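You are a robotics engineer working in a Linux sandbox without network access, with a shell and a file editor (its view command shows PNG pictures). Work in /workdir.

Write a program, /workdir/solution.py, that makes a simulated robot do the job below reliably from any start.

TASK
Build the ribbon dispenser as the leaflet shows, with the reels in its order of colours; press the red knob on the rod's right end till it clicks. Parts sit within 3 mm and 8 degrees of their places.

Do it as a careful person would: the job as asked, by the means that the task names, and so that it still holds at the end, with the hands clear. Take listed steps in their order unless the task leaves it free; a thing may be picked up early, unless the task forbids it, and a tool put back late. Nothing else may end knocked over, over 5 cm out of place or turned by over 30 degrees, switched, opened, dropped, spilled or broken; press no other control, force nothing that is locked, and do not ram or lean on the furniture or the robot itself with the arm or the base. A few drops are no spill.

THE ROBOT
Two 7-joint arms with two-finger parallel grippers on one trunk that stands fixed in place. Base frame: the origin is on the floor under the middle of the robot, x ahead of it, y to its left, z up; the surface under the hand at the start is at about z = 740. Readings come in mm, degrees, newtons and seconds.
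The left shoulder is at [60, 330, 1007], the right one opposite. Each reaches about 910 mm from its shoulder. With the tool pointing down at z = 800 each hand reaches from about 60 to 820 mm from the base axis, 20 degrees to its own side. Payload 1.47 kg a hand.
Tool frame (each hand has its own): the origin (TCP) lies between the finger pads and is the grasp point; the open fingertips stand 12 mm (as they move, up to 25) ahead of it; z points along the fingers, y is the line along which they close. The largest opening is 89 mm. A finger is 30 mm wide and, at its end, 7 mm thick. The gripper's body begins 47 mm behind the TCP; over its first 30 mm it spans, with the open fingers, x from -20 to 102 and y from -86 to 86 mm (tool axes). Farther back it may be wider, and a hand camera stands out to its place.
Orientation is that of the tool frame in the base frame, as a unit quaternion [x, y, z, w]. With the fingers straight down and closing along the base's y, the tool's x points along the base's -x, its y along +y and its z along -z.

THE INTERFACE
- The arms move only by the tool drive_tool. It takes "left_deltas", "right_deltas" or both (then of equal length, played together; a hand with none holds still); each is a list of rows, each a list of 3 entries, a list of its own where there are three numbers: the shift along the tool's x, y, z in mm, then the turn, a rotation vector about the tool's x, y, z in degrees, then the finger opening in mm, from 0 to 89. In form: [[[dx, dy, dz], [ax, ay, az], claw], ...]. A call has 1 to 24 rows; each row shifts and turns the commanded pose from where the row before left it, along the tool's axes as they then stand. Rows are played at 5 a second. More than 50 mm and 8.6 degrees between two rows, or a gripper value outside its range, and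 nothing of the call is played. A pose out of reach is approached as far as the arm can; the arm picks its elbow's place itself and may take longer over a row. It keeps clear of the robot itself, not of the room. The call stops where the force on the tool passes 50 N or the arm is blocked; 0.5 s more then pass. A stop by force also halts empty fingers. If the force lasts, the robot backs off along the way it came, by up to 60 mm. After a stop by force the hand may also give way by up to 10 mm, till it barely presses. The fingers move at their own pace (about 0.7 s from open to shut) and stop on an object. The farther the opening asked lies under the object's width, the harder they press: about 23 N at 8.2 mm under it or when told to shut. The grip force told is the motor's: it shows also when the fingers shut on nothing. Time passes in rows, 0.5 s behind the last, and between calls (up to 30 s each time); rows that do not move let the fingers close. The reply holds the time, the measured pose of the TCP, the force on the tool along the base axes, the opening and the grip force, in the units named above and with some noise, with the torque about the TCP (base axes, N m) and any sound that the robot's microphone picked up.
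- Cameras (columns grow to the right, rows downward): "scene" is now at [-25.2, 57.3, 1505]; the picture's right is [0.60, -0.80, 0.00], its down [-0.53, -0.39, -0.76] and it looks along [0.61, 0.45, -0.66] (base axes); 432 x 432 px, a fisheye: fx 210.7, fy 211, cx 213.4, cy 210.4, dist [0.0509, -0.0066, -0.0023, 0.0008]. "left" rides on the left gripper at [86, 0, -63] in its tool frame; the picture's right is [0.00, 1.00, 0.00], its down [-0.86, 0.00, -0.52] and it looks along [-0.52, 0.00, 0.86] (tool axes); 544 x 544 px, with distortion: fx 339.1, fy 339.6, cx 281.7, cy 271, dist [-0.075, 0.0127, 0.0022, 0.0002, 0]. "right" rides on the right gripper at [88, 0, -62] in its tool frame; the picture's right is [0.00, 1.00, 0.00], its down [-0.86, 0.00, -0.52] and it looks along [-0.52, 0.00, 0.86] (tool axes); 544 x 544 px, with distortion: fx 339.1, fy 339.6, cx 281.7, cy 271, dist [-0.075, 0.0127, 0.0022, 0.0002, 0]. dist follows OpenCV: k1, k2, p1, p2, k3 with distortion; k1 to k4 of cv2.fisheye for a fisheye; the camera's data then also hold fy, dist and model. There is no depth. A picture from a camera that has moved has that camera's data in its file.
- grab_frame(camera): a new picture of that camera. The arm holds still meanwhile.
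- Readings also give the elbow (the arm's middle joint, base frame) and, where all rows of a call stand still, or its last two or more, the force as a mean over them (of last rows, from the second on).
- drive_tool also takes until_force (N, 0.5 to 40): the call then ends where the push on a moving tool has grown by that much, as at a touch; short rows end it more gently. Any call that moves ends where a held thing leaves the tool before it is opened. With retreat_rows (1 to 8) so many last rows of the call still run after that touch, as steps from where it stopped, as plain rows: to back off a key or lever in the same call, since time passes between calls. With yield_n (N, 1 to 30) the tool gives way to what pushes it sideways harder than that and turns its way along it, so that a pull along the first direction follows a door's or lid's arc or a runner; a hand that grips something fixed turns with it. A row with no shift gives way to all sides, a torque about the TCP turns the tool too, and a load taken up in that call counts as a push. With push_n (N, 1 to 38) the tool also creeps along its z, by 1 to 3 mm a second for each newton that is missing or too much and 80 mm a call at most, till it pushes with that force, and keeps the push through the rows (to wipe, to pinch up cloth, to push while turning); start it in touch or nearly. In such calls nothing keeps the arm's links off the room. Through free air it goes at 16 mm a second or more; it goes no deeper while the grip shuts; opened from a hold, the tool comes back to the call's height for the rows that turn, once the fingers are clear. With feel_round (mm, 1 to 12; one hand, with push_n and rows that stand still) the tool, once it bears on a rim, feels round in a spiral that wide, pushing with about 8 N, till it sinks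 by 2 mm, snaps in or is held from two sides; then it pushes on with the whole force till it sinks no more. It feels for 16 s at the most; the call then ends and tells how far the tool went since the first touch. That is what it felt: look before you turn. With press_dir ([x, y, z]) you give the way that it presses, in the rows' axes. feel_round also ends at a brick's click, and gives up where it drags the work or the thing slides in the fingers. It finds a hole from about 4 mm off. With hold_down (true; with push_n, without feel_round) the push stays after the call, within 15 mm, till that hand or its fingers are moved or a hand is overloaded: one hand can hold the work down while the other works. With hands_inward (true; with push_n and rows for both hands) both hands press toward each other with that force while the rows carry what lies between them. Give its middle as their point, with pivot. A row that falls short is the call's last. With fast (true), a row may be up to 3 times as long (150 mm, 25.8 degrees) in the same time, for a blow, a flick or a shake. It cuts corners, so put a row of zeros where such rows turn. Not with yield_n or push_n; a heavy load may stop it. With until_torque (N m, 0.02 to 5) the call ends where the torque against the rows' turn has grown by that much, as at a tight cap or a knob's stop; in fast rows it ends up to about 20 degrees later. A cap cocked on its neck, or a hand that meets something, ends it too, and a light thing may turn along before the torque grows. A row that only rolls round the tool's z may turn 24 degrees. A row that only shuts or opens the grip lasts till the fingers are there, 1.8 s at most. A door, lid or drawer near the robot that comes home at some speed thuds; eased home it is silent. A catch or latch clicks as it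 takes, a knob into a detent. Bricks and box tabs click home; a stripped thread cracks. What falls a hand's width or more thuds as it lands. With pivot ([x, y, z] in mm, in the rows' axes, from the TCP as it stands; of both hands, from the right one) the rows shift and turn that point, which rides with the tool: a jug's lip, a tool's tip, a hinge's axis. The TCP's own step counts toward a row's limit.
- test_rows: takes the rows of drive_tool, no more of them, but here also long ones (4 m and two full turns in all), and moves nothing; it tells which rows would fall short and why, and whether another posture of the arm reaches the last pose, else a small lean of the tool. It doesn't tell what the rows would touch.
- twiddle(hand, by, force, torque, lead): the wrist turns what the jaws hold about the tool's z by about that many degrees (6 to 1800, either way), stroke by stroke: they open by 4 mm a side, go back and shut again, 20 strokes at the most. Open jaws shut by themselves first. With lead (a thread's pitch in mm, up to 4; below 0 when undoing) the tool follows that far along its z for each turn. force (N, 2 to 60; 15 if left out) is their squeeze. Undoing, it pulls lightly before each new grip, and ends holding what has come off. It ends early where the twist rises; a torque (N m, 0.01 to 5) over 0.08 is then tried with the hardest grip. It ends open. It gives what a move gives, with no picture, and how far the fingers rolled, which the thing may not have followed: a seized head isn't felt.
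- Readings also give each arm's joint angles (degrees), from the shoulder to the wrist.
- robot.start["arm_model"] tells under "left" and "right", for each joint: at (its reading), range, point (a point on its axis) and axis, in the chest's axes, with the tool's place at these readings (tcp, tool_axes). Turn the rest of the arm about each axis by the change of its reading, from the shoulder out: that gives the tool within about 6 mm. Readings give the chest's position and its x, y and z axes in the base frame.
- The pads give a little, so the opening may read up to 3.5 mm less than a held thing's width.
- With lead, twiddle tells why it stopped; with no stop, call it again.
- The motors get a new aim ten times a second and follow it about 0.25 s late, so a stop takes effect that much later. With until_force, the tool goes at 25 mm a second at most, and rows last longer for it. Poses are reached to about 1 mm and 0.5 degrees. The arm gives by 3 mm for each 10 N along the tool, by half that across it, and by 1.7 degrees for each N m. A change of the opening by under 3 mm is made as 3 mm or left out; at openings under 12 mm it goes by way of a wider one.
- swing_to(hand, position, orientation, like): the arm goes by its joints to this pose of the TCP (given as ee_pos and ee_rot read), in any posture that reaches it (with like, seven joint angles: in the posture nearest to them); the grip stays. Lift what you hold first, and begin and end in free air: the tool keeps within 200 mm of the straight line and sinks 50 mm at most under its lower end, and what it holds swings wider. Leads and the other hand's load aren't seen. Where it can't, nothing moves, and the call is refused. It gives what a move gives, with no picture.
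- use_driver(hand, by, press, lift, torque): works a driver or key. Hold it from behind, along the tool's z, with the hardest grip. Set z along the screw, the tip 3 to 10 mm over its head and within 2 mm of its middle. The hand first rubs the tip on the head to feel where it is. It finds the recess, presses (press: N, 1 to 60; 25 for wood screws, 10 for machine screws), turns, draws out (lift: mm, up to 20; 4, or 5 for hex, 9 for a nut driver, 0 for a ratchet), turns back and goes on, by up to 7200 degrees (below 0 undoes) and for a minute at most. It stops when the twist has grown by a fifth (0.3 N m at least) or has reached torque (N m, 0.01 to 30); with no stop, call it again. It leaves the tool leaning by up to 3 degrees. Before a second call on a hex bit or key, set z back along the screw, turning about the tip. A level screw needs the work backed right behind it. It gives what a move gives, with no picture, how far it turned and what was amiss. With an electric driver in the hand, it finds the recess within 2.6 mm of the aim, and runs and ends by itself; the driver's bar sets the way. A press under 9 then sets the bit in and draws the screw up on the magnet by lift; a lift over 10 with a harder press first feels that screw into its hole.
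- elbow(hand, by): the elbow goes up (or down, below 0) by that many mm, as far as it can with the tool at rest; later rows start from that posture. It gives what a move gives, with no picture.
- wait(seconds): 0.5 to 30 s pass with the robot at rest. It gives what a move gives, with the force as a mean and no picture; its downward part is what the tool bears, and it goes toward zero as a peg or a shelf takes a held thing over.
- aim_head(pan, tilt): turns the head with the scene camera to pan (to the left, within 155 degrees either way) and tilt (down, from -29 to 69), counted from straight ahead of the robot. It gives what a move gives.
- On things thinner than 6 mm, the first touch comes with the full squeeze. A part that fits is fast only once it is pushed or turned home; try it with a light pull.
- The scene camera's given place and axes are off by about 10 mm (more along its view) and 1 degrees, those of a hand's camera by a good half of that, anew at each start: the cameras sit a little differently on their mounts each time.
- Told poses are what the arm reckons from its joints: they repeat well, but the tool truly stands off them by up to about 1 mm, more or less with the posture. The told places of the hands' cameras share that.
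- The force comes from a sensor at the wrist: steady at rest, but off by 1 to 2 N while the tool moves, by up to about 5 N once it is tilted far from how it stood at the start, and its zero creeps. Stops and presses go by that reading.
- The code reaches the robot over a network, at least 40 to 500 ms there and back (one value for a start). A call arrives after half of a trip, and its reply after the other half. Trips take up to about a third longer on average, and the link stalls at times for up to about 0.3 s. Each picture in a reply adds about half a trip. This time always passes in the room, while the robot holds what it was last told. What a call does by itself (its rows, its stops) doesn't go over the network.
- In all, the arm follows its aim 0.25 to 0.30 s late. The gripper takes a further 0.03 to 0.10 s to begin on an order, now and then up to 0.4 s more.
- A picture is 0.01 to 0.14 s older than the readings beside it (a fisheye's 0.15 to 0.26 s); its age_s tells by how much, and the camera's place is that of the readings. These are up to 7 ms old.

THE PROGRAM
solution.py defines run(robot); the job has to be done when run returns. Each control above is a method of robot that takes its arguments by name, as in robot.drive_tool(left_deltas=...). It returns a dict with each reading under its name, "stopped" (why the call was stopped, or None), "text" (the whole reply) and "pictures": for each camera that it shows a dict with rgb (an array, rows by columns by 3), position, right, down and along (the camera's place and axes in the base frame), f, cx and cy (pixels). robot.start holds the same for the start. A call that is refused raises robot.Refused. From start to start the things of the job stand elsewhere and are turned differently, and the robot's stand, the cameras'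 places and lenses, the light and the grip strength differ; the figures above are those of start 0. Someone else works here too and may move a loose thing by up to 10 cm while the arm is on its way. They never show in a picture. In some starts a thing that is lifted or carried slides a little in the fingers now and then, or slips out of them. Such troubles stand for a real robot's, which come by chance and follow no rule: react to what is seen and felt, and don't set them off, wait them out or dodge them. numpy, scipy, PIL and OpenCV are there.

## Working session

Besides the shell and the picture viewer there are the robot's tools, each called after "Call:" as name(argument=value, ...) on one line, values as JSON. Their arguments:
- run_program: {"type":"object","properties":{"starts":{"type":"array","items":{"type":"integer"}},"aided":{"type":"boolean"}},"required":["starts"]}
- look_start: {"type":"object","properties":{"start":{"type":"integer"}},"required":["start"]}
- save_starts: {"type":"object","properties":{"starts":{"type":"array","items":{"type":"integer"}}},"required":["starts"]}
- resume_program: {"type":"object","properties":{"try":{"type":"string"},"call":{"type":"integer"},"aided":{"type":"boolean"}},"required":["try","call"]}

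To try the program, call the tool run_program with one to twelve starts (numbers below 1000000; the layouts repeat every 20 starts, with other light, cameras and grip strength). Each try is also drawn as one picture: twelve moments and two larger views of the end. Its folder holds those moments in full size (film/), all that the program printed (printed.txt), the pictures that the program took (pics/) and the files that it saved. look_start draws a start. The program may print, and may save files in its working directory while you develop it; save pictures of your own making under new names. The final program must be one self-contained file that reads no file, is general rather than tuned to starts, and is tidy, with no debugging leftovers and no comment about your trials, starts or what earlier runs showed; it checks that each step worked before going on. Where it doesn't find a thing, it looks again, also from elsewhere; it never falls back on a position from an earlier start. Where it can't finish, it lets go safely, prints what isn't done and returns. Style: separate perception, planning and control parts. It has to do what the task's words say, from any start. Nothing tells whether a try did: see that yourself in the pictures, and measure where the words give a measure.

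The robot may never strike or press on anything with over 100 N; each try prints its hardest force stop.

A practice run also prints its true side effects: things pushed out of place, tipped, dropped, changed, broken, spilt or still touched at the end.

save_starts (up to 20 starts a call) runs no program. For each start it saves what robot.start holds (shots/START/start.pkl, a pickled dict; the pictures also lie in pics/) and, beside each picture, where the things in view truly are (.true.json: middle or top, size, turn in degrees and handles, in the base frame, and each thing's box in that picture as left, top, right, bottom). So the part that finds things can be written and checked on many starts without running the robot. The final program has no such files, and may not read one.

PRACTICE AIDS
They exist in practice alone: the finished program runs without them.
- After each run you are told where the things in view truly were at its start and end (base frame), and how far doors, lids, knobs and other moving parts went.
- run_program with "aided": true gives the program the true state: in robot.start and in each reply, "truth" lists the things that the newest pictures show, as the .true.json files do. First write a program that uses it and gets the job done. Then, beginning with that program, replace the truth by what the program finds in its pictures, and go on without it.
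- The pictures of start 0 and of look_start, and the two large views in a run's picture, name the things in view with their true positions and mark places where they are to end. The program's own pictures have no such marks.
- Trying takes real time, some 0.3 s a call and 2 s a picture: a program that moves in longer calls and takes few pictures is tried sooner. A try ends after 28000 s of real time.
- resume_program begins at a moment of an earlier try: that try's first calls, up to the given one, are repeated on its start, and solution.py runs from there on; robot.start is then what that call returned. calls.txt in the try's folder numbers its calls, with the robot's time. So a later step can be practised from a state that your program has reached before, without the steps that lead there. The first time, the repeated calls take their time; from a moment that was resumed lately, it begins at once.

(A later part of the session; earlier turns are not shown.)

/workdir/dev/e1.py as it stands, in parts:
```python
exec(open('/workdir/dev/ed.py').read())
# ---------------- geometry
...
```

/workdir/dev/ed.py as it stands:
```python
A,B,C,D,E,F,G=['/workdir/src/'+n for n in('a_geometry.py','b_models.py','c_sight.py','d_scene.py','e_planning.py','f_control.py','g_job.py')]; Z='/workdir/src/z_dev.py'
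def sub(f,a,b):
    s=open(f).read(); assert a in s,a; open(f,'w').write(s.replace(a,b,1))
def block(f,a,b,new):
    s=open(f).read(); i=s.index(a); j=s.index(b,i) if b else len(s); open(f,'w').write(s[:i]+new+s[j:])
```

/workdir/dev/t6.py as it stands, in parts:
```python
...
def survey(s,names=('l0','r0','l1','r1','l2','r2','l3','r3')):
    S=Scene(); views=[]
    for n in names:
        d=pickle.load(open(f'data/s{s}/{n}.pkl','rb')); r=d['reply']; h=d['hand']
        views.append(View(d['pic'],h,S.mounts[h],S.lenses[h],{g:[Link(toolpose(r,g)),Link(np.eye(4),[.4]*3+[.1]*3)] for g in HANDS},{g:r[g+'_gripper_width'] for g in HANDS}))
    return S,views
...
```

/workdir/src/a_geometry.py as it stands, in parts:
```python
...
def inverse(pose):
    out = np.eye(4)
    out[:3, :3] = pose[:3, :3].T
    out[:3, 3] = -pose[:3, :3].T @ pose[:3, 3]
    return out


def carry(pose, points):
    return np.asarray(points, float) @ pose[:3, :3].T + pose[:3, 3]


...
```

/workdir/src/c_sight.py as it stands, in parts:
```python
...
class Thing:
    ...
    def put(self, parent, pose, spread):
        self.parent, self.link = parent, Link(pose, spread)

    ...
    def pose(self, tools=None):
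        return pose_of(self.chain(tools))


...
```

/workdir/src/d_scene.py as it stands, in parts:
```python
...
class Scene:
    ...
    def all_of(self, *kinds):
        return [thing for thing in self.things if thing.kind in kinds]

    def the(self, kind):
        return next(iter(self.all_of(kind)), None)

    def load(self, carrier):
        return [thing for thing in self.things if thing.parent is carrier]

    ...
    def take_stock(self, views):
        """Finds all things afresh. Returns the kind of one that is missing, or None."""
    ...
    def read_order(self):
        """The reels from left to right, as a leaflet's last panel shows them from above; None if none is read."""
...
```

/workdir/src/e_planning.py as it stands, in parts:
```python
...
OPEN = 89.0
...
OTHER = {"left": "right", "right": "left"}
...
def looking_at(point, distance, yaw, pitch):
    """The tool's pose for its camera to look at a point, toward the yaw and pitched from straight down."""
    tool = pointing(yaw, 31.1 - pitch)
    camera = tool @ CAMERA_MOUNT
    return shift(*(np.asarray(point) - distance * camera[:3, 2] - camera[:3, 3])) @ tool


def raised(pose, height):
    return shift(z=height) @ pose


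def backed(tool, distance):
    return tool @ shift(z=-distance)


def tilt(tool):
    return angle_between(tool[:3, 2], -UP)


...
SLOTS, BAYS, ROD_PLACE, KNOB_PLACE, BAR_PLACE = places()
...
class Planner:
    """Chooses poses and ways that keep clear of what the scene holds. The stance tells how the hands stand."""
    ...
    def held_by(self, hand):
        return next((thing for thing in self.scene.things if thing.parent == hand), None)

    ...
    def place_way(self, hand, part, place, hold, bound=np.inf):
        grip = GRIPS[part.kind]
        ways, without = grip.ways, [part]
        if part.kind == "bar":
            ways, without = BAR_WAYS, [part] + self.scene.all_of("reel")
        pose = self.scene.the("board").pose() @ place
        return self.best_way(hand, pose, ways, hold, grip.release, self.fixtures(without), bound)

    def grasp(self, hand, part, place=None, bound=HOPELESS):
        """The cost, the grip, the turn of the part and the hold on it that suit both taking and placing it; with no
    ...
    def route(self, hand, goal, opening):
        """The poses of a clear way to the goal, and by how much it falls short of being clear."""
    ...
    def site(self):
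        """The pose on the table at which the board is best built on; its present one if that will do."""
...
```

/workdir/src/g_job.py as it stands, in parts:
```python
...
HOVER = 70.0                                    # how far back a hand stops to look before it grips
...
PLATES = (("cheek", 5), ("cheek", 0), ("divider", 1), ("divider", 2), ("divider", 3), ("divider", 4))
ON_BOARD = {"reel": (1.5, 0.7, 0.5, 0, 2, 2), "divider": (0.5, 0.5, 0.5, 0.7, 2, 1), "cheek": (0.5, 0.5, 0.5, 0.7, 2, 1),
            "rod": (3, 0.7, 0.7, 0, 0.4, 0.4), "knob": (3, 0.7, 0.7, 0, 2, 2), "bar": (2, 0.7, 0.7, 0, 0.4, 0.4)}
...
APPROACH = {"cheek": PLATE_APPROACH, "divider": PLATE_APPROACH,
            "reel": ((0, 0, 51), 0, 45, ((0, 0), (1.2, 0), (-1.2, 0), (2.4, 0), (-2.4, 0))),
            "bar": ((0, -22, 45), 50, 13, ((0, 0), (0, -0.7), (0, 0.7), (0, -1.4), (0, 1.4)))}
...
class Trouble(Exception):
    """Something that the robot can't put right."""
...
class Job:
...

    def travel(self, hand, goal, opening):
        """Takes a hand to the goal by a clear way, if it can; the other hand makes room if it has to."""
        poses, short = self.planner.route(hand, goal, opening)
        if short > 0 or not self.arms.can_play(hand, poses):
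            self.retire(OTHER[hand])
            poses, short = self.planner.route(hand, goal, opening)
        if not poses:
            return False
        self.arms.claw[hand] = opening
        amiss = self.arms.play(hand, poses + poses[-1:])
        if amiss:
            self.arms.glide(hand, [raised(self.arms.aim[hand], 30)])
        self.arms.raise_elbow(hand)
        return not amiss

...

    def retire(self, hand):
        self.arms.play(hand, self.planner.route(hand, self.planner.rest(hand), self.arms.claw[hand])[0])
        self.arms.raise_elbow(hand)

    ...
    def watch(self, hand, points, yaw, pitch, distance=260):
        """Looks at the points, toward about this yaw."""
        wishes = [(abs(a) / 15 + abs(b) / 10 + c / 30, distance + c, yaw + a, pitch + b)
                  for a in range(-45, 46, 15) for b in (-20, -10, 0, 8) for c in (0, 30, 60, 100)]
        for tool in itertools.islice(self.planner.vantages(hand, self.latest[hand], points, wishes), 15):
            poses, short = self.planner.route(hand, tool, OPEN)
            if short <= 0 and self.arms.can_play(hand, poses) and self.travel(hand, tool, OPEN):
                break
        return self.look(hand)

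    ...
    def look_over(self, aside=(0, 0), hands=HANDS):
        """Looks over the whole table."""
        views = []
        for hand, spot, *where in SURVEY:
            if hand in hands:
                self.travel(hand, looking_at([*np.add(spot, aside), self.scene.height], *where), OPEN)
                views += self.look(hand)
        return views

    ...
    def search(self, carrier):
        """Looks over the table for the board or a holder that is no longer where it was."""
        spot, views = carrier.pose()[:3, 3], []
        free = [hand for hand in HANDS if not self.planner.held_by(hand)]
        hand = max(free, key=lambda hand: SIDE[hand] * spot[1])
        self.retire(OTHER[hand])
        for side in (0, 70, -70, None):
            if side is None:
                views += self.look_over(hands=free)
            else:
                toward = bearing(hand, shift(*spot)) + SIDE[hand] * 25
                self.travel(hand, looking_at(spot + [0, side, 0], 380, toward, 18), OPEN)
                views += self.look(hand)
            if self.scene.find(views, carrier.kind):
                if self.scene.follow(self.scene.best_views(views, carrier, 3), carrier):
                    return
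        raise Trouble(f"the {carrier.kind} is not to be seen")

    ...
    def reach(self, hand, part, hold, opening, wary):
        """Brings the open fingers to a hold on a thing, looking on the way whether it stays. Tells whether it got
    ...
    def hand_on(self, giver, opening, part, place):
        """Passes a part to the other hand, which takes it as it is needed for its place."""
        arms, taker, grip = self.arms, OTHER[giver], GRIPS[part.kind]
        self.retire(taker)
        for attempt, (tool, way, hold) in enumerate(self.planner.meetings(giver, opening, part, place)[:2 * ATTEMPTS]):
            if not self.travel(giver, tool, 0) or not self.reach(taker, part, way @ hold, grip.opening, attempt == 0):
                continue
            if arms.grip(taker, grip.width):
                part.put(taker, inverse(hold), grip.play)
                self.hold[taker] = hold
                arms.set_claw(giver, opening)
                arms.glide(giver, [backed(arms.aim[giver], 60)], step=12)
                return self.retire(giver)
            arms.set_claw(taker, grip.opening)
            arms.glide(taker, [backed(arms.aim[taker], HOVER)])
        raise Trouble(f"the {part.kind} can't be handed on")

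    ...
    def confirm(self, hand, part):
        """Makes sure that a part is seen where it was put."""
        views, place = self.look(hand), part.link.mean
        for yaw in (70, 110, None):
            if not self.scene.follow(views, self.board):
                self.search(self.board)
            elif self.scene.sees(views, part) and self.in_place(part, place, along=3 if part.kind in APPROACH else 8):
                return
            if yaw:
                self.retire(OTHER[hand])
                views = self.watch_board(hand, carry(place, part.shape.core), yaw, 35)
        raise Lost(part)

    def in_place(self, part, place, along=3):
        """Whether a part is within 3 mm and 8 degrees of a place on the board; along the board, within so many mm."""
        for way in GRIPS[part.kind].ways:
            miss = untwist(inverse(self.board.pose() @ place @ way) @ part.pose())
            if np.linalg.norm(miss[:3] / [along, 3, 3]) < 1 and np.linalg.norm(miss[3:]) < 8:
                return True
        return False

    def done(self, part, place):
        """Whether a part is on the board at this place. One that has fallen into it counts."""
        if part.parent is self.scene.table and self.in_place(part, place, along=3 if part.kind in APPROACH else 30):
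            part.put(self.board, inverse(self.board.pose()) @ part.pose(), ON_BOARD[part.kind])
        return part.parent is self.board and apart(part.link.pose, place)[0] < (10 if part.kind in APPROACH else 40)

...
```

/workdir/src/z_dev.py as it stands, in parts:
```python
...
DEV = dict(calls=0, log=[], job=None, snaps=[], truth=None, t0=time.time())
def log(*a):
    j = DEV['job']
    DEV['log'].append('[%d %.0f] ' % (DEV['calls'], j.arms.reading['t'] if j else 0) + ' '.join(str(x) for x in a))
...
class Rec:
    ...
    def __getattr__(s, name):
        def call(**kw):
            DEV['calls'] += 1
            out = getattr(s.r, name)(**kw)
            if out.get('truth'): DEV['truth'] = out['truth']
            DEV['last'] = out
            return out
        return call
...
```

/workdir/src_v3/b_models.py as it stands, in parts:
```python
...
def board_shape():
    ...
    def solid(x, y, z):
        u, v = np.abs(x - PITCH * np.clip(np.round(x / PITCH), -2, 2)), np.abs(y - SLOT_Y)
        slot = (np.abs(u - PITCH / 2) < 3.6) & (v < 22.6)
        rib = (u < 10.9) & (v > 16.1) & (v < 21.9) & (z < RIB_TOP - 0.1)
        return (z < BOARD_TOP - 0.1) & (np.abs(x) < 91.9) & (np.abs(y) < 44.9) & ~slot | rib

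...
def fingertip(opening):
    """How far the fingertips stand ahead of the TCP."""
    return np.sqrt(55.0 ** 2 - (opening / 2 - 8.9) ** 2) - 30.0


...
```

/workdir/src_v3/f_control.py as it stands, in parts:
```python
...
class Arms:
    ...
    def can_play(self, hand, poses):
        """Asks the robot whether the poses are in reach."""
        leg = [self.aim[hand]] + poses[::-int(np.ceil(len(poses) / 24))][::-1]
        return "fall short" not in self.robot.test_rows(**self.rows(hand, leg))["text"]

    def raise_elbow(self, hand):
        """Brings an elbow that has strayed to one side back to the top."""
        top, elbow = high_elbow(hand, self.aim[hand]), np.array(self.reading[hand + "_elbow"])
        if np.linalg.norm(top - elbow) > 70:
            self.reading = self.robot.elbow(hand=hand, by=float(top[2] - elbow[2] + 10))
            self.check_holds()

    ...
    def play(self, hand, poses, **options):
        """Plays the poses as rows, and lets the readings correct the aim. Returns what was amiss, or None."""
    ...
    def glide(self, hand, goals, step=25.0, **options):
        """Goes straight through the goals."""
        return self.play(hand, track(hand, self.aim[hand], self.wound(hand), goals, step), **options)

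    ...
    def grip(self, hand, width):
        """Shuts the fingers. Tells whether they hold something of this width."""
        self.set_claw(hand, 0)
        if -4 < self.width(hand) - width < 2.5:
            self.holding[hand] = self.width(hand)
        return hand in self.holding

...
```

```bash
            self.search(self.board)
        for part in parts:
            if not self.in_place(part, min(ALL_PLACES[part.kind], key=lambda place: apart(place, part.link.pose)[0])):
                raise Trouble(f"a {part.kind} is not in its place")

    # The whole

    def build(self):
        """Goes through the steps. After a mishap the lost thing is sought, and what is still to do is taken up again."""
        self.survey()
        lost = None
        for _ in range(MISHAPS):
            try:
                if lost:
                    self.recover(lost)
                for step in (self.set_plates, self.set_reels, self.thread_rod, self.set_knob, self.press_knob,
                             self.set_bar, self.inspect):
                    step()
                return
            except Slipped as slip:
                lost = self.planner.held_by(slip.hand)
            except Lost as loss:
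                lost = loss.part
        raise Trouble("too much has gone astray")

    def leave(self):
        """Sets down what the hands still hold, and takes them out of the way."""
        for hand in HANDS:
            part = self.planner.held_by(hand)
            if self.arms.holding.pop(hand, None):
                tool = self.planner.clear_spot(hand)
                self.travel(hand, raised(tool, 40), 0)
                self.arms.feel(hand, raised(self.arms.aim[hand], self.scene.height - 3 - self.planner.lowest(hand)))
                self.arms.set_claw(hand, min(self.arms.width(hand) + 12, OPEN))
                self.arms.glide(hand, [backed(self.arms.aim[hand], 50)], step=12)
            if part:
                self.scene.things.remove(part)
        for hand in HANDS:
            self.retire(hand)

    def undone(self):
        """Words for what is not yet on the board."""
        if not self.order:
            return ["everything"]
        wanted = {kind: len(places) for kind, places in ALL_PLACES.items()}
        for part in self.scene.load(self.board):
            wanted[part.kind] -= 1
        return [f"{count} x {kind}" for kind, count in wanted.items() if count] + ["the knob's click"] * (not self.clicked)


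def run(robot):
    job = Job(robot)
    try:
        job.build()
    except (Trouble, robot.Refused) as trouble:
        print(f"Stopped: {trouble}. Not done: {', '.join(job.undone()) or 'nothing else'}.")
    finally:
        job.leave()
''')
sub(E,'''SLOTS, BAYS, ROD_PLACE, KNOB_PLACE, BAR_PLACE = places()
''','''SLOTS, BAYS, ROD_PLACE, KNOB_PLACE, BAR_PLACE = places()
ALL_PLACES = {"cheek": SLOTS[::5], "divider": SLOTS[1:5], "reel": BAYS, "rod": [ROD_PLACE], "knob": [KNOB_PLACE],
              "bar": [BAR_PLACE]}
''')
sub(E,'''    def clear_spot(self, hand):''','''    def lowest(self, hand):
        """The height of the lowest point of a hand and what it holds."""
        return carry(self.stance.aim[hand], self.body(self.stance.width(hand), self.held_by(hand)))[:, 2].min()

    def clear_spot(self, hand):''')
sub(E,"self.scene.height - carry(tool, body)[:, 2].min())","self.scene.height - self.lowest(hand))")
sub(D,'''    # The cameras
''','''    def take_stock(self, views):
        """Finds all things afresh. Returns the kind of one that is missing, or None."""
        self.things = []
        self.sight_cameras(views)
        for kind in ("board", *SEATS):
            if not self.find(views, kind):
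                return kind
        self.calibrate(views)
        self.learn_colours(views)
        self.find_leaflets(views)
        if len(self.all_of("cheek")) != 2:
            return "pair of cheeks"
        return None if len({reel.colour for reel in self.all_of("reel")} - {None}) == 5 else "colour of each reel"

    # The cameras
''')
sub(D,'def read_order(self, views):','def read_order(self):'); sub(D,'product(self.leaflets, views)','product(self.leaflets, self.first_views)')
block(D,'    def shows_bore(','    def learn_colours','''    def tell_bore(self, view, knob):
        """Turns the knob round if the face that it shows to the camera is not the one that was expected."""
        pose = knob.pose(view.tools)
        eye = carry(inverse(pose), view.eye)
        x = KNOB_HALF * np.sign(eye[0])
        middle = view.colours(carry(pose, np.vstack([circle(x, radius)[::6] for radius in (1.5, 3, 4.5)])))[:, 2]
        rim = view.colours(carry(pose, circle(x, 6.7)[::6]))[:, 2]
        if (np.percentile(middle, 20) / np.median(rim) < 0.8) != (x < 0):
            knob.put(knob.parent, knob.link.pose @ HALF_TURN, knob.link.spread)

''')
sub(D,'''        self.colour = view''','''        self.colour = view''') if False else None
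# ---------------- dev
sub(Z,"_wrap(Scene, 'shows_bore', lambda S, out, v, k: log('bore', v.n, out))","_wrap(Scene, 'tell_bore', lambda S, out, v, k: log('bore', v.n, k.link.pose[:3, 0].round(1)))\n_wrap(Scene, 'seek', lambda S, out, views, p, *a: log('seek', _ns(views), p.kind, p.colour, out, carry(p.pose(), p.shape.middle).round(1), 'x', p.pose()[:3, 0].round(2), 'z', p.pose()[:3, 2].round(2), 'agree %.2f' % agreement(traces_of(views[:4], [p], S.things)), 'truth', *[np.round(t['centre']) for t in DEV['truth'] or [] if p.kind in t['name'].split()[-1] and np.linalg.norm(np.array(t['centre']) - carry(p.pose(), p.shape.middle)) < 25]))")
block(Z,"_wrap(Planner, 'grasp'","_wrap(Planner, 'route'","""_wrap(Planner, 'grasp', lambda P, out, h, p, pl=None, *a: out[1] and log('grasp', h, p.kind, 'rescue' if pl is None else '', 'cost %.1f' % out[0], 'tilt %.0f' % tilt(p.pose() @ out[2] @ out[3]), 'hold', untwist(out[3] @ inverse(FINGERS_DOWN)).round()))
""")
sub(Z,"lambda P, out, h, *a: out[1] and","lambda P, out, h, *a: out[1] and np.isfinite(out[1]) and")
sub(Z,"'set_board', 'lower_in'","'hand_on', 'leave', 'lower_in'")
sub(Z,"'thread_rod', 'set_knob', 'press_knob', 'search', 'inspect', 'recover', 'give_up')","'fetch', 'search', 'inspect', 'recover')")
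sub(Z,"'hand_on', 'leave', 'lower_in', ","'hand_on', 'leave', ")
sub(Z,"    if DEV['calls'] > n: log('  elbow'","    if 0 and DEV['calls'] > n: log('  elbow'")
E
python3 dev/e1.py && python3 dev/build.py && cat dev/t6.py dev/t7.py
```

```text
exec(open('/workdir/dev/lib.py').read())
def survey(s,names=('l0','r0','l1','r1','l2','r2','l3','r3')):
    S=Scene(); views=[]
    for n in names:
        d=pickle.load(open(f'data/s{s}/{n}.pkl','rb')); r=d['reply']; h=d['hand']
        views.append(View(d['pic'],h,S.mounts[h],S.lenses[h],{g:[Link(toolpose(r,g)),Link(np.eye(4),[.4]*3+[.1]*3)] for g in HANDS},{g:r[g+'_gripper_width'] for g in HANDS}))
    return S,views
NAME={'board':'dispenser board','reel':'ribbon reel','divider':'reel divider','cheek':'end cheek','rod':'reel rod','knob':'rod knob','bar':'guide bar'}
if __name__=='__main__':
  for s in map(int,sys.argv[1:]):
    t0=time.time(); S,views=survey(s); S.sight_cameras(views); ok=[S.find(views,k) for k in('board',*SEATS)]; t1=time.time()
    sh=S.calibrate(views); t2=time.time(); S.learn_colours(views); S.find_leaflets(views); order=S.read_order(views); T=truth_of(s); E=[]
    for th in S.things:
        if th.kind in NAME:
            c=carry(th.pose(),th.shape.middle); d=min((np.array(t['centre'])-c for t in T if t['name']==NAME[th.kind]),key=np.linalg.norm,default=np.full(3,9.)); E.append(d)
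    E=np.array(E); tb=[t for t in T if t['name']=='dispenser board'][0]; lf=[t for t in T if t['name']=='dispenser leaflet']
    print(s,all(ok),'t %.0f %.0f %.0f'%(t1-t0,t2-t1,time.time()-t2),'tab %.2f'%S.height,'mean',E.mean(0),'max',np.abs(E).max(0),'yaw %.1f'%wrap(yaw_of(S.the('board').pose())-tb['yaw']),'min',*['%s %.2f'%(k.kind,v) for k,v in sorted(sh.items(),key=lambda e:e[1])[:2]],[r.colour[0] for r in order] if order else None)
    if os.environ.get('V'):
      for h in HANDS: print(h,S.mounts[h].strayed(),S.lenses[h].error)
      for v in views: print(v.hand,v.tools[v.hand][1].strayed())
      print(E.T)
    pickle.dump((S.mounts,S.lenses),open(f'data/cal{s}.pkl','wb'))
  tr=traces_of(views,S.things+S.fingers,S.things); tile([draw(v,tr,1.0 if 0 else 1) for v in views],4)
# offline planning check with a kinematic fake robot
exec(open('/workdir/dev/t6.py').read().split("if __name__")[0])
class Fake:
    def __init__(s,r): s.start=r
for s in map(int,sys.argv[1:]):
    f=f'data/scene{s}.pkl'
    S,views=survey(s); S.sight_cameras(views); ok=[S.find(views,k) for k in('board',*SEATS)]
    S.calibrate(views); S.learn_colours(views); S.find_leaflets(views); order=S.read_order(views)
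    J=Job(Fake(pickle.load(open(f'data/s{s}/r3.pkl','rb'))['reply'])); J.scene=S; P=J.planner=Planner(S,J.arms)
    t0=time.time(); b=S.the('board'); here=b.pose(); site=P.site(S.bare(views)); t1=time.time()
    g=GRIPS['board']
    cs=[(round(sum(P.best_way(h,p,g.ways,hold,g.opening,[b])[0] for p in (here,site)),1),h[0]) for h in HANDS for _,hold in g.holds]
    b.link.pose=inverse(S.table.pose())@site
    out=[]
    for k,h,pl in (('cheek','right',SLOTS[0]),('cheek','right',SLOTS[5]),('divider','right',SLOTS[1]),('reel','left',BAYS[4]),('reel','left',BAYS[0]),('rod','left',ROD_PLACE),('knob','right',KNOB_PLACE),('bar','left',BAR_PLACE),('bar','right',BAR_PLACE)):
        out.append('%s %.1f'%(k[:3],max(P.grasp(h,p,pl)[0] for p in S.all_of(k))))
        if k=='rod': S.things.remove(S.the('rod'))
    print(s,here[:2,3].round(),round(yaw_of(here)),'->',site[:2,3].round(),round(yaw_of(site)),'t %.0f %.0f'%(t1-t0,time.time()-t1),min(cs),*out,flush=True)
```

```bash
cd /workdir; cat > dev/e2.py <<'E'
exec(open('/workdir/dev/ed.py').read())
block(G,'    def travel(','    def retire(','''    def travel(self, hand, goal, opening, anyhow=False):
        """Takes a hand to the goal, if the way is clear and in reach, or by the best way. Tells whether it got there."""
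        poses, short = self.planner.route(hand, goal, opening)
        if not poses or not anyhow and (short > 0 or not self.arms.can_play(hand, poses)):
            return False
        self.arms.claw[hand] = opening
        amiss = self.arms.play(hand, poses + poses[-1:])
        if amiss:
            self.arms.glide(hand, [raised(self.arms.aim[hand], 30)])
        self.arms.raise_elbow(hand)
        return not amiss

    def get_to(self, hand, goal, opening):
        """The same, but the other hand makes room if it has to."""
        if self.travel(hand, goal, opening):
            return True
        self.retire(OTHER[hand])
        return self.travel(hand, goal, opening, anyhow=True)

    def move(self, hand, goal, opening=None):
        for attempt in range(4):
            if self.get_to(hand, goal, self.arms.claw[hand] if opening is None else opening):
                return
            if attempt:
                self.retire(hand)
        raise Trouble(f"the {hand} hand can't get to where it is needed")

''')
sub(G,'''            poses, short = self.planner.route(hand, tool, OPEN)
            if short <= 0 and self.arms.can_play(hand, poses) and self.travel(hand, tool, OPEN):
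''','''            if self.travel(hand, tool, OPEN):
''')
sub(G,'self.travel(hand, looking_at([*np','self.get_to(hand, looking_at([*np')
sub(G,'self.travel(hand, looking_at(spot','self.get_to(hand, looking_at(spot')
sub(G,'self.travel(hand, raised(tool, 40), 0)','self.get_to(hand, raised(tool, 40), 0)')
sub(G,'''            if not self.travel(giver, tool, 0) or not self.reach(taker, part, way @ hold, grip.opening, attempt == 0):
                continue
''','''            if not (self.travel(giver, tool, 0)
                    and self.travel(taker, backed(tool @ part.link.pose @ way @ hold, HOVER), OPEN)
                    and self.reach(taker, part, way @ hold, grip.opening, attempt == 0)):
                self.retire(taker)
                continue
''')
sub(G,'''    def in_place(self, part, place, along=3):
        """Whether a part is within 3 mm and 8 degrees of a place on the board; along the board, within so many mm."""
''','''    def in_place(self, part, place):
        """Whether a part is within 3 mm and 8 degrees of a place. Till the click, rod and knob may stand out a little."""
        along = 3 if self.clicked or part.kind not in ("rod", "knob") else 10
''')
sub(G,', along=3 if part.kind in APPROACH else 8)',')'); sub(G,', along=3 if part.kind in APPROACH else 30)',')')
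sub(G,'(10 if part.kind in APPROACH else 40)','PITCH / 2')
E
python3 dev/e2.py; cat > dev/sab.py <<'E'
MISHAPS = 40
SAB = dict(rng=np.random.default_rng(int(time.time() * 1000) % 2**32), left=None, part=None, done=set(), p=0.6)
def _sab_drive(s, **kw):
    j = DEV['job']; cut = False
    for h in list(j.arms.holding):
        part = j.planner.held_by(h); key = h + '_deltas'
        if part is None or key not in kw or part.kind == 'board': continue
        if part not in SAB['done']:
            SAB['done'].add(part); SAB['part'] = part
            SAB['left'] = int(SAB['rng'].uniform(16, 46)) if SAB['rng'].random() < SAB['p'] else None
        if SAB['left'] is not None and SAB['part'] is part and 'until_force' not in kw:
            rows, k = kw[key], SAB['left']
            if k < min(len(rows), 19):
                w = min(j.arms.holding[h] + 10, 89); z = [0, 0, 0]
                kw[key] = rows[:k] + [[a, b, w] for a, b, _ in rows[k:k + 2]] + [[z, z, w], [z, z, 0], [z, z, 0]]
                SAB['left'] = None; cut = True
            else: SAB['left'] = max(k - len(rows), 0)
    out = Rec.__getattr__(s, 'drive_tool')(**kw)
    if cut:
        out = Rec.__getattr__(s, 'wait')(seconds=0.8); out['stopped'] = 'dev drop'; log('DROP', SAB['part'].kind)
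    return out
Rec.drive_tool = _sab_drive
E
python3 - <<'E'
s=open('/workdir/dev/t6.py').read()
s=s.replace("S.read_order(views)","S.read_order()"); open('/workdir/dev/t6.py','w').write(s)
E
cat > dev/t7.py <<'E'
exec(open('/workdir/dev/t6.py').read().split("if __name__")[0])
class Fake:
    def __init__(s,r): s.start=r
for s in map(int,sys.argv[1:]):
    S,views=survey(s); assert S.take_stock(views) is None; order=S.read_order()
    J=Job(Fake(pickle.load(open(f'data/s{s}/r3.pkl','rb'))['reply'])); J.scene=S; P=J.planner=Planner(S,J.arms)
    t0=time.time(); b=S.the('board'); here=b.pose(); site=P.site(); t1=time.time()
    b.link.pose=inverse(S.table.pose())@site
    out=[]
    def go(p,h,pl):
        c,g,way,hold=P.grasp(h,p,pl)
        past=fingertip(g.width)-carry(inverse(hold),[0,0,42] if p.kind in('cheek','divider') else [0,0,0])[2]
        w=P.place_way(h,p,pl,hold)[1]
        out.append('%s%.0f/%.0f/%.0f,%.0f'%(p.kind[0],c,past,tilt(p.pose()@way@hold),tilt(b.pose()@pl@w@hold))); p.put(b,pl,ON_BOARD[p.kind])
    for k,sl in PLATES: go(min((p for p in S.all_of(k) if p.parent is not b),key=lambda p:p.pose()[0,3]),'right',SLOTS[sl])
    for r,bay in zip(order,BAYS): go(r,'left',bay)
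    go(S.the('rod'),'left',ROD_PLACE); go(S.the('knob'),'right',KNOB_PLACE); go(S.the('bar'),'left',BAR_PLACE)
    print(s,'t%.0f'%(time.time()-t1),*out,flush=True)
E
export OMP_NUM_THREADS=1; (python3 dev/t7.py 0 1 2 3 4 5 6 7 8 9 > /tmp/a.txt 2>&1 &  python3 dev/t7.py 10 11 12 13 14 15 16 17 18 19 > /tmp/b.txt 2>&1; wait); cat /tmp/a.txt /tmp/b.txt
```

```text
0 t8 c2/20/1,0 c5/16/12,12 d3/20/1,0 d2/20/0,0 d1/20/0,0 d1/20/1,0 r5/17/2,15 r2/22/10,10 r2/22/10,10 r2/22/9,10 r6/17/0,15 r6/20/0,0 k17/6/8,0 b8/4/0,35
1 t8 c2/20/0,0 c2/20/0,0 d1/20/0,0 d2/20/0,0 d1/20/0,0 d1/20/1,0 r5/17/0,15 r2/22/10,10 r4/22/20,20 r2/22/10,10 r6/17/1,15 r6/20/0,0 k10/9/1,0 b8/4/0,35
2 t8 c2/20/1,0 c2/20/0,0 d1/20/1,0 d2/20/1,0 d1/20/0,0 d1/20/0,0 r5/17/0,15 r2/22/9,10 r4/22/20,20 r2/22/10,10 r6/17/1,15 r8/20/0,0 k9/9/1,0 b8/4/0,35
3 t9 c2/20/0,0 c5/16/12,12 d2/20/0,0 d2/20/0,0 d1/20/0,0 d1/20/1,0 r5/17/0,15 r2/22/9,10 r2/22/10,10 r2/22/8,10 r6/17/0,15 r6/20/0,0 k18/6/8,0 b8/4/0,35
4 t8 c2/20/0,0 c5/16/12,12 d1/20/1,0 d2/20/0,0 d1/20/0,0 d1/20/0,0 r5/17/0,15 r2/22/10,10 r2/22/10,10 r2/22/9,10 r6/17/0,15 r6/20/0,0 k11/9/1,0 b8/4/0,35
5 t9 c2/20/0,0 c2/20/0,0 d1/20/0,0 d2/20/0,0 d1/20/0,0 d1/20/1,0 r5/17/0,15 r2/22/10,10 r5/22/12,10 r2/22/10,10 r6/17/0,15 r6/20/0,0 k11/9/1,0 b8/4/0,35
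6 t9 c2/20/0,0 c5/16/12,12 d5/16/12,12 d2/20/0,0 d1/20/0,0 d1/20/1,0 r6/17/0,15 r2/22/9,10 r3/22/10,10 r4/22/0,0 r10/12/10,10 r5/20/0,0 k10/9/0,0 b8/4/0,35
7 t8 c2/20/1,0 c2/20/0,0 d1/20/1,0 d2/20/0,0 d1/20/0,0 d1/20/1,0 r5/17/0,15 r2/22/10,10 r2/22/10,10 r2/22/10,10 r6/17/0,15 r6/20/0,0 k11/9/0,0 b8/4/0,35
8 t7 c2/20/0,0 c2/20/0,0 d1/20/0,0 d2/20/0,0 d1/20/0,0 d1/20/1,0 r5/17/0,15 r2/22/9,10 r2/22/10,10 r2/22/10,10 r8/17/7,12 r6/20/0,0 k12/6/8,0 b8/4/0,35
9 t8 c2/20/0,0 c2/20/0,0 d1/20/1,0 d2/20/0,0 d1/20/0,0 d1/20/1,0 r5/17/0,15 r2/22/10,10 r5/22/13,10 r2/22/10,10 r6/17/0,15 r11/20/0,0 k10/9/0,0 b8/4/0,35
10 t8 c4/20/0,0 c5/16/12,12 d5/16/12,12 d5/16/12,12 d5/16/12,12 d6/16/12,12 r5/17/0,15 r2/22/10,10 r2/22/10,10 r2/22/10,10 r7/12/2,8 r6/20/0,0 k11/9/1,8 b8/4/0,35
11 t8 c2/20/0,0 c2/20/1,0 d1/20/0,0 d2/20/0,0 d1/20/0,0 d1/20/1,0 r5/17/0,15 r2/22/10,10 r2/22/10,10 r4/22/0,0 r8/17/10,12 r6/20/0,0 k10/9/0,0 b8/4/0,35
12 t8 c2/20/0,0 c4/20/0,0 d1/20/0,0 d2/20/0,0 d1/20/0,0 d1/20/1,0 r5/17/0,15 r2/22/10,10 r2/22/10,10 r2/22/10,10 r6/17/1,15 r6/20/0,0 k15/9/1,0 b8/4/0,35
13 t7 c2/20/0,0 c2/20/0,0 d1/20/1,0 d2/20/0,0 d1/20/0,0 d1/20/0,0 r5/17/0,15 r2/22/10,10 r2/22/10,10 r2/22/10,10 r6/17/1,15 r11/20/0,0 k10/9/1,0 b8/4/0,35
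14 t8 c2/20/0,0 c2/20/0,0 d1/20/1,0 d2/20/0,0 d1/20/0,0 d1/20/0,0 r5/17/0,15 r2/22/10,10 r2/22/10,10 r2/22/10,10 r7/12/1,8 r14/14/0,0 k10/9/0,0 b8/4/0,35
15 t10 c4/20/0,0 c7/16/12,12 d5/16/12,12 d5/16/12,12 d5/16/12,12 d5/16/12,12 r5/17/0,15 r2/22/10,10 r2/22/9,10 r4/22/0,0 r8/17/10,12 r6/20/0,0 k13/9/1,8 b8/4/0,35
16 t9 c2/20/0,0 c4/20/0,0 d1/20/1,0 d2/20/0,0 d1/20/0,0 d1/20/0,0 r5/17/0,15 r2/22/10,10 r2/22/10,10 r2/22/6,10 r6/17/0,15 r6/20/0,0 k17/6/1,0 b8/4/0,35
17 t9 c2/20/0,0 c5/16/12,12 d5/16/12,12 d2/20/0,0 d1/20/0,0 d1/20/1,0 r7/12/1,8 r2/22/10,10 r2/22/10,10 r4/22/10,10 r8/7/2,0 r6/20/0,0 k18/6/8,0 b8/4/0,35
18 t8 c2/20/0,0 c2/20/0,0 d1/20/1,0 d2/20/0,0 d1/20/0,0 d1/20/1,0 r5/17/0,15 r2/22/9,10 r2/22/10,10 r2/22/10,10 r6/12/0,7 r6/20/0,0 k10/9/1,0 b8/4/0,35
19 t7 c2/20/0,0 c5/16/12,12 d3/20/0,0 d2/20/0,0 d1/20/0,0 d1/20/1,0 r5/17/0,15 r2/22/10,10 r2/22/10,10 r2/22/8,10 r6/17/0,15 r6/20/0,0 k10/9/0,0 b8/4/0,35
```

```bash
cd /workdir; ls; ls src dev; wc -l src/*; cat dev/build.py; cat dev/sab.py
```

```text
data
dev
pics
runs
shots
solution.py
src
src_v1
src_v2
src_v3
start0
dev:
ba.py
base.py
build.py
cal1_0.pkl
cal1_1.pkl
cal2_1.pkl
cal_left.pkl
cal_right.pkl
cam.py
ctl0.py
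e1.py
e2.py
ed.py
fit0.py
fit1.py
fit2.py
fit3.py
fitcore.py
lg.sh
lib.py
mont.py
q.py
sab.py
slides.py
snap.py
t1.py
t2.py
t3.py
t4.py
t5.py
t6.py
t7.py
t8.py

src:
a_geometry.py
b_models.py
c_sight.py
d_scene.py
e_planning.py
f_control.py
g_job.py
z_dev.py
   107 src/a_geometry.py
   263 src/b_models.py
   289 src/c_sight.py
   489 src/d_scene.py
   408 src/e_planning.py
   144 src/f_control.py
   585 src/g_job.py
   109 src/z_dev.py
  2394 total
"""build.py [final] | [RUN CALL] [extra.py]"""
import sys,glob,pickle,zlib,base64
a=sys.argv[1:]
src=''.join(open(f).read() for f in sorted(glob.glob('/workdir/src/[a-y]_*.py')))
if a[:1]!=['final']:
    extra=open(a.pop()).read() if a and a[-1].endswith('.py') else ''
    res=None
    if a:
        d=pickle.load(open(glob.glob(f'/workdir/runs/{a[0]}*/snaps.pkl')[0],'rb')); st=d['marks'][int(a[1])][1]
        st['pics']={v['hand']:v['pic'] for s in d['snaps'] for v in s['views']}
        res=base64.b64encode(zlib.compress(pickle.dumps((int(a[1]),st)))).decode()
    src+='\nRESUME=%r\n'%res+open('/workdir/src/z_dev.py').read()+'\n'+extra
open('/workdir/solution.py','w').write(src)
compile(src,'s','exec')
MISHAPS = 40
SAB = dict(rng=np.random.default_rng(int(time.time() * 1000) % 2**32), left=None, part=None, done=set(), p=0.6)
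def _sab_drive(s, **kw):
    j = DEV['job']; cut = False
    for h in list(j.arms.holding):
        part = j.planner.held_by(h); key = h + '_deltas'
        if part is None or key not in kw or part.kind == 'board': continue
        if part not in SAB['done']:
            SAB['done'].add(part); SAB['part'] = part
            SAB['left'] = int(SAB['rng'].uniform(16, 46)) if SAB['rng'].random() < SAB['p'] else None
        if SAB['left'] is not None and SAB['part'] is part and 'until_force' not in kw:
            rows, k = kw[key], SAB['left']
            if k < min(len(rows), 19):
                w = min(j.arms.holding[h] + 10, 89); z = [0, 0, 0]
                kw[key] = rows[:k] + [[a, b, w] for a, b, _ in rows[k:k + 2]] + [[z, z, w], [z, z, 0], [z, z, 0]]
                SAB['left'] = None; cut = True
            else: SAB['left'] = max(k - len(rows), 0)
    out = Rec.__getattr__(s, 'drive_tool')(**kw)
    if cut:
        out = Rec.__getattr__(s, 'wait')(seconds=0.8); out['stopped'] = 'dev drop'; log('DROP', SAB['part'].kind)
    return out
Rec.drive_tool = _sab_drive
```

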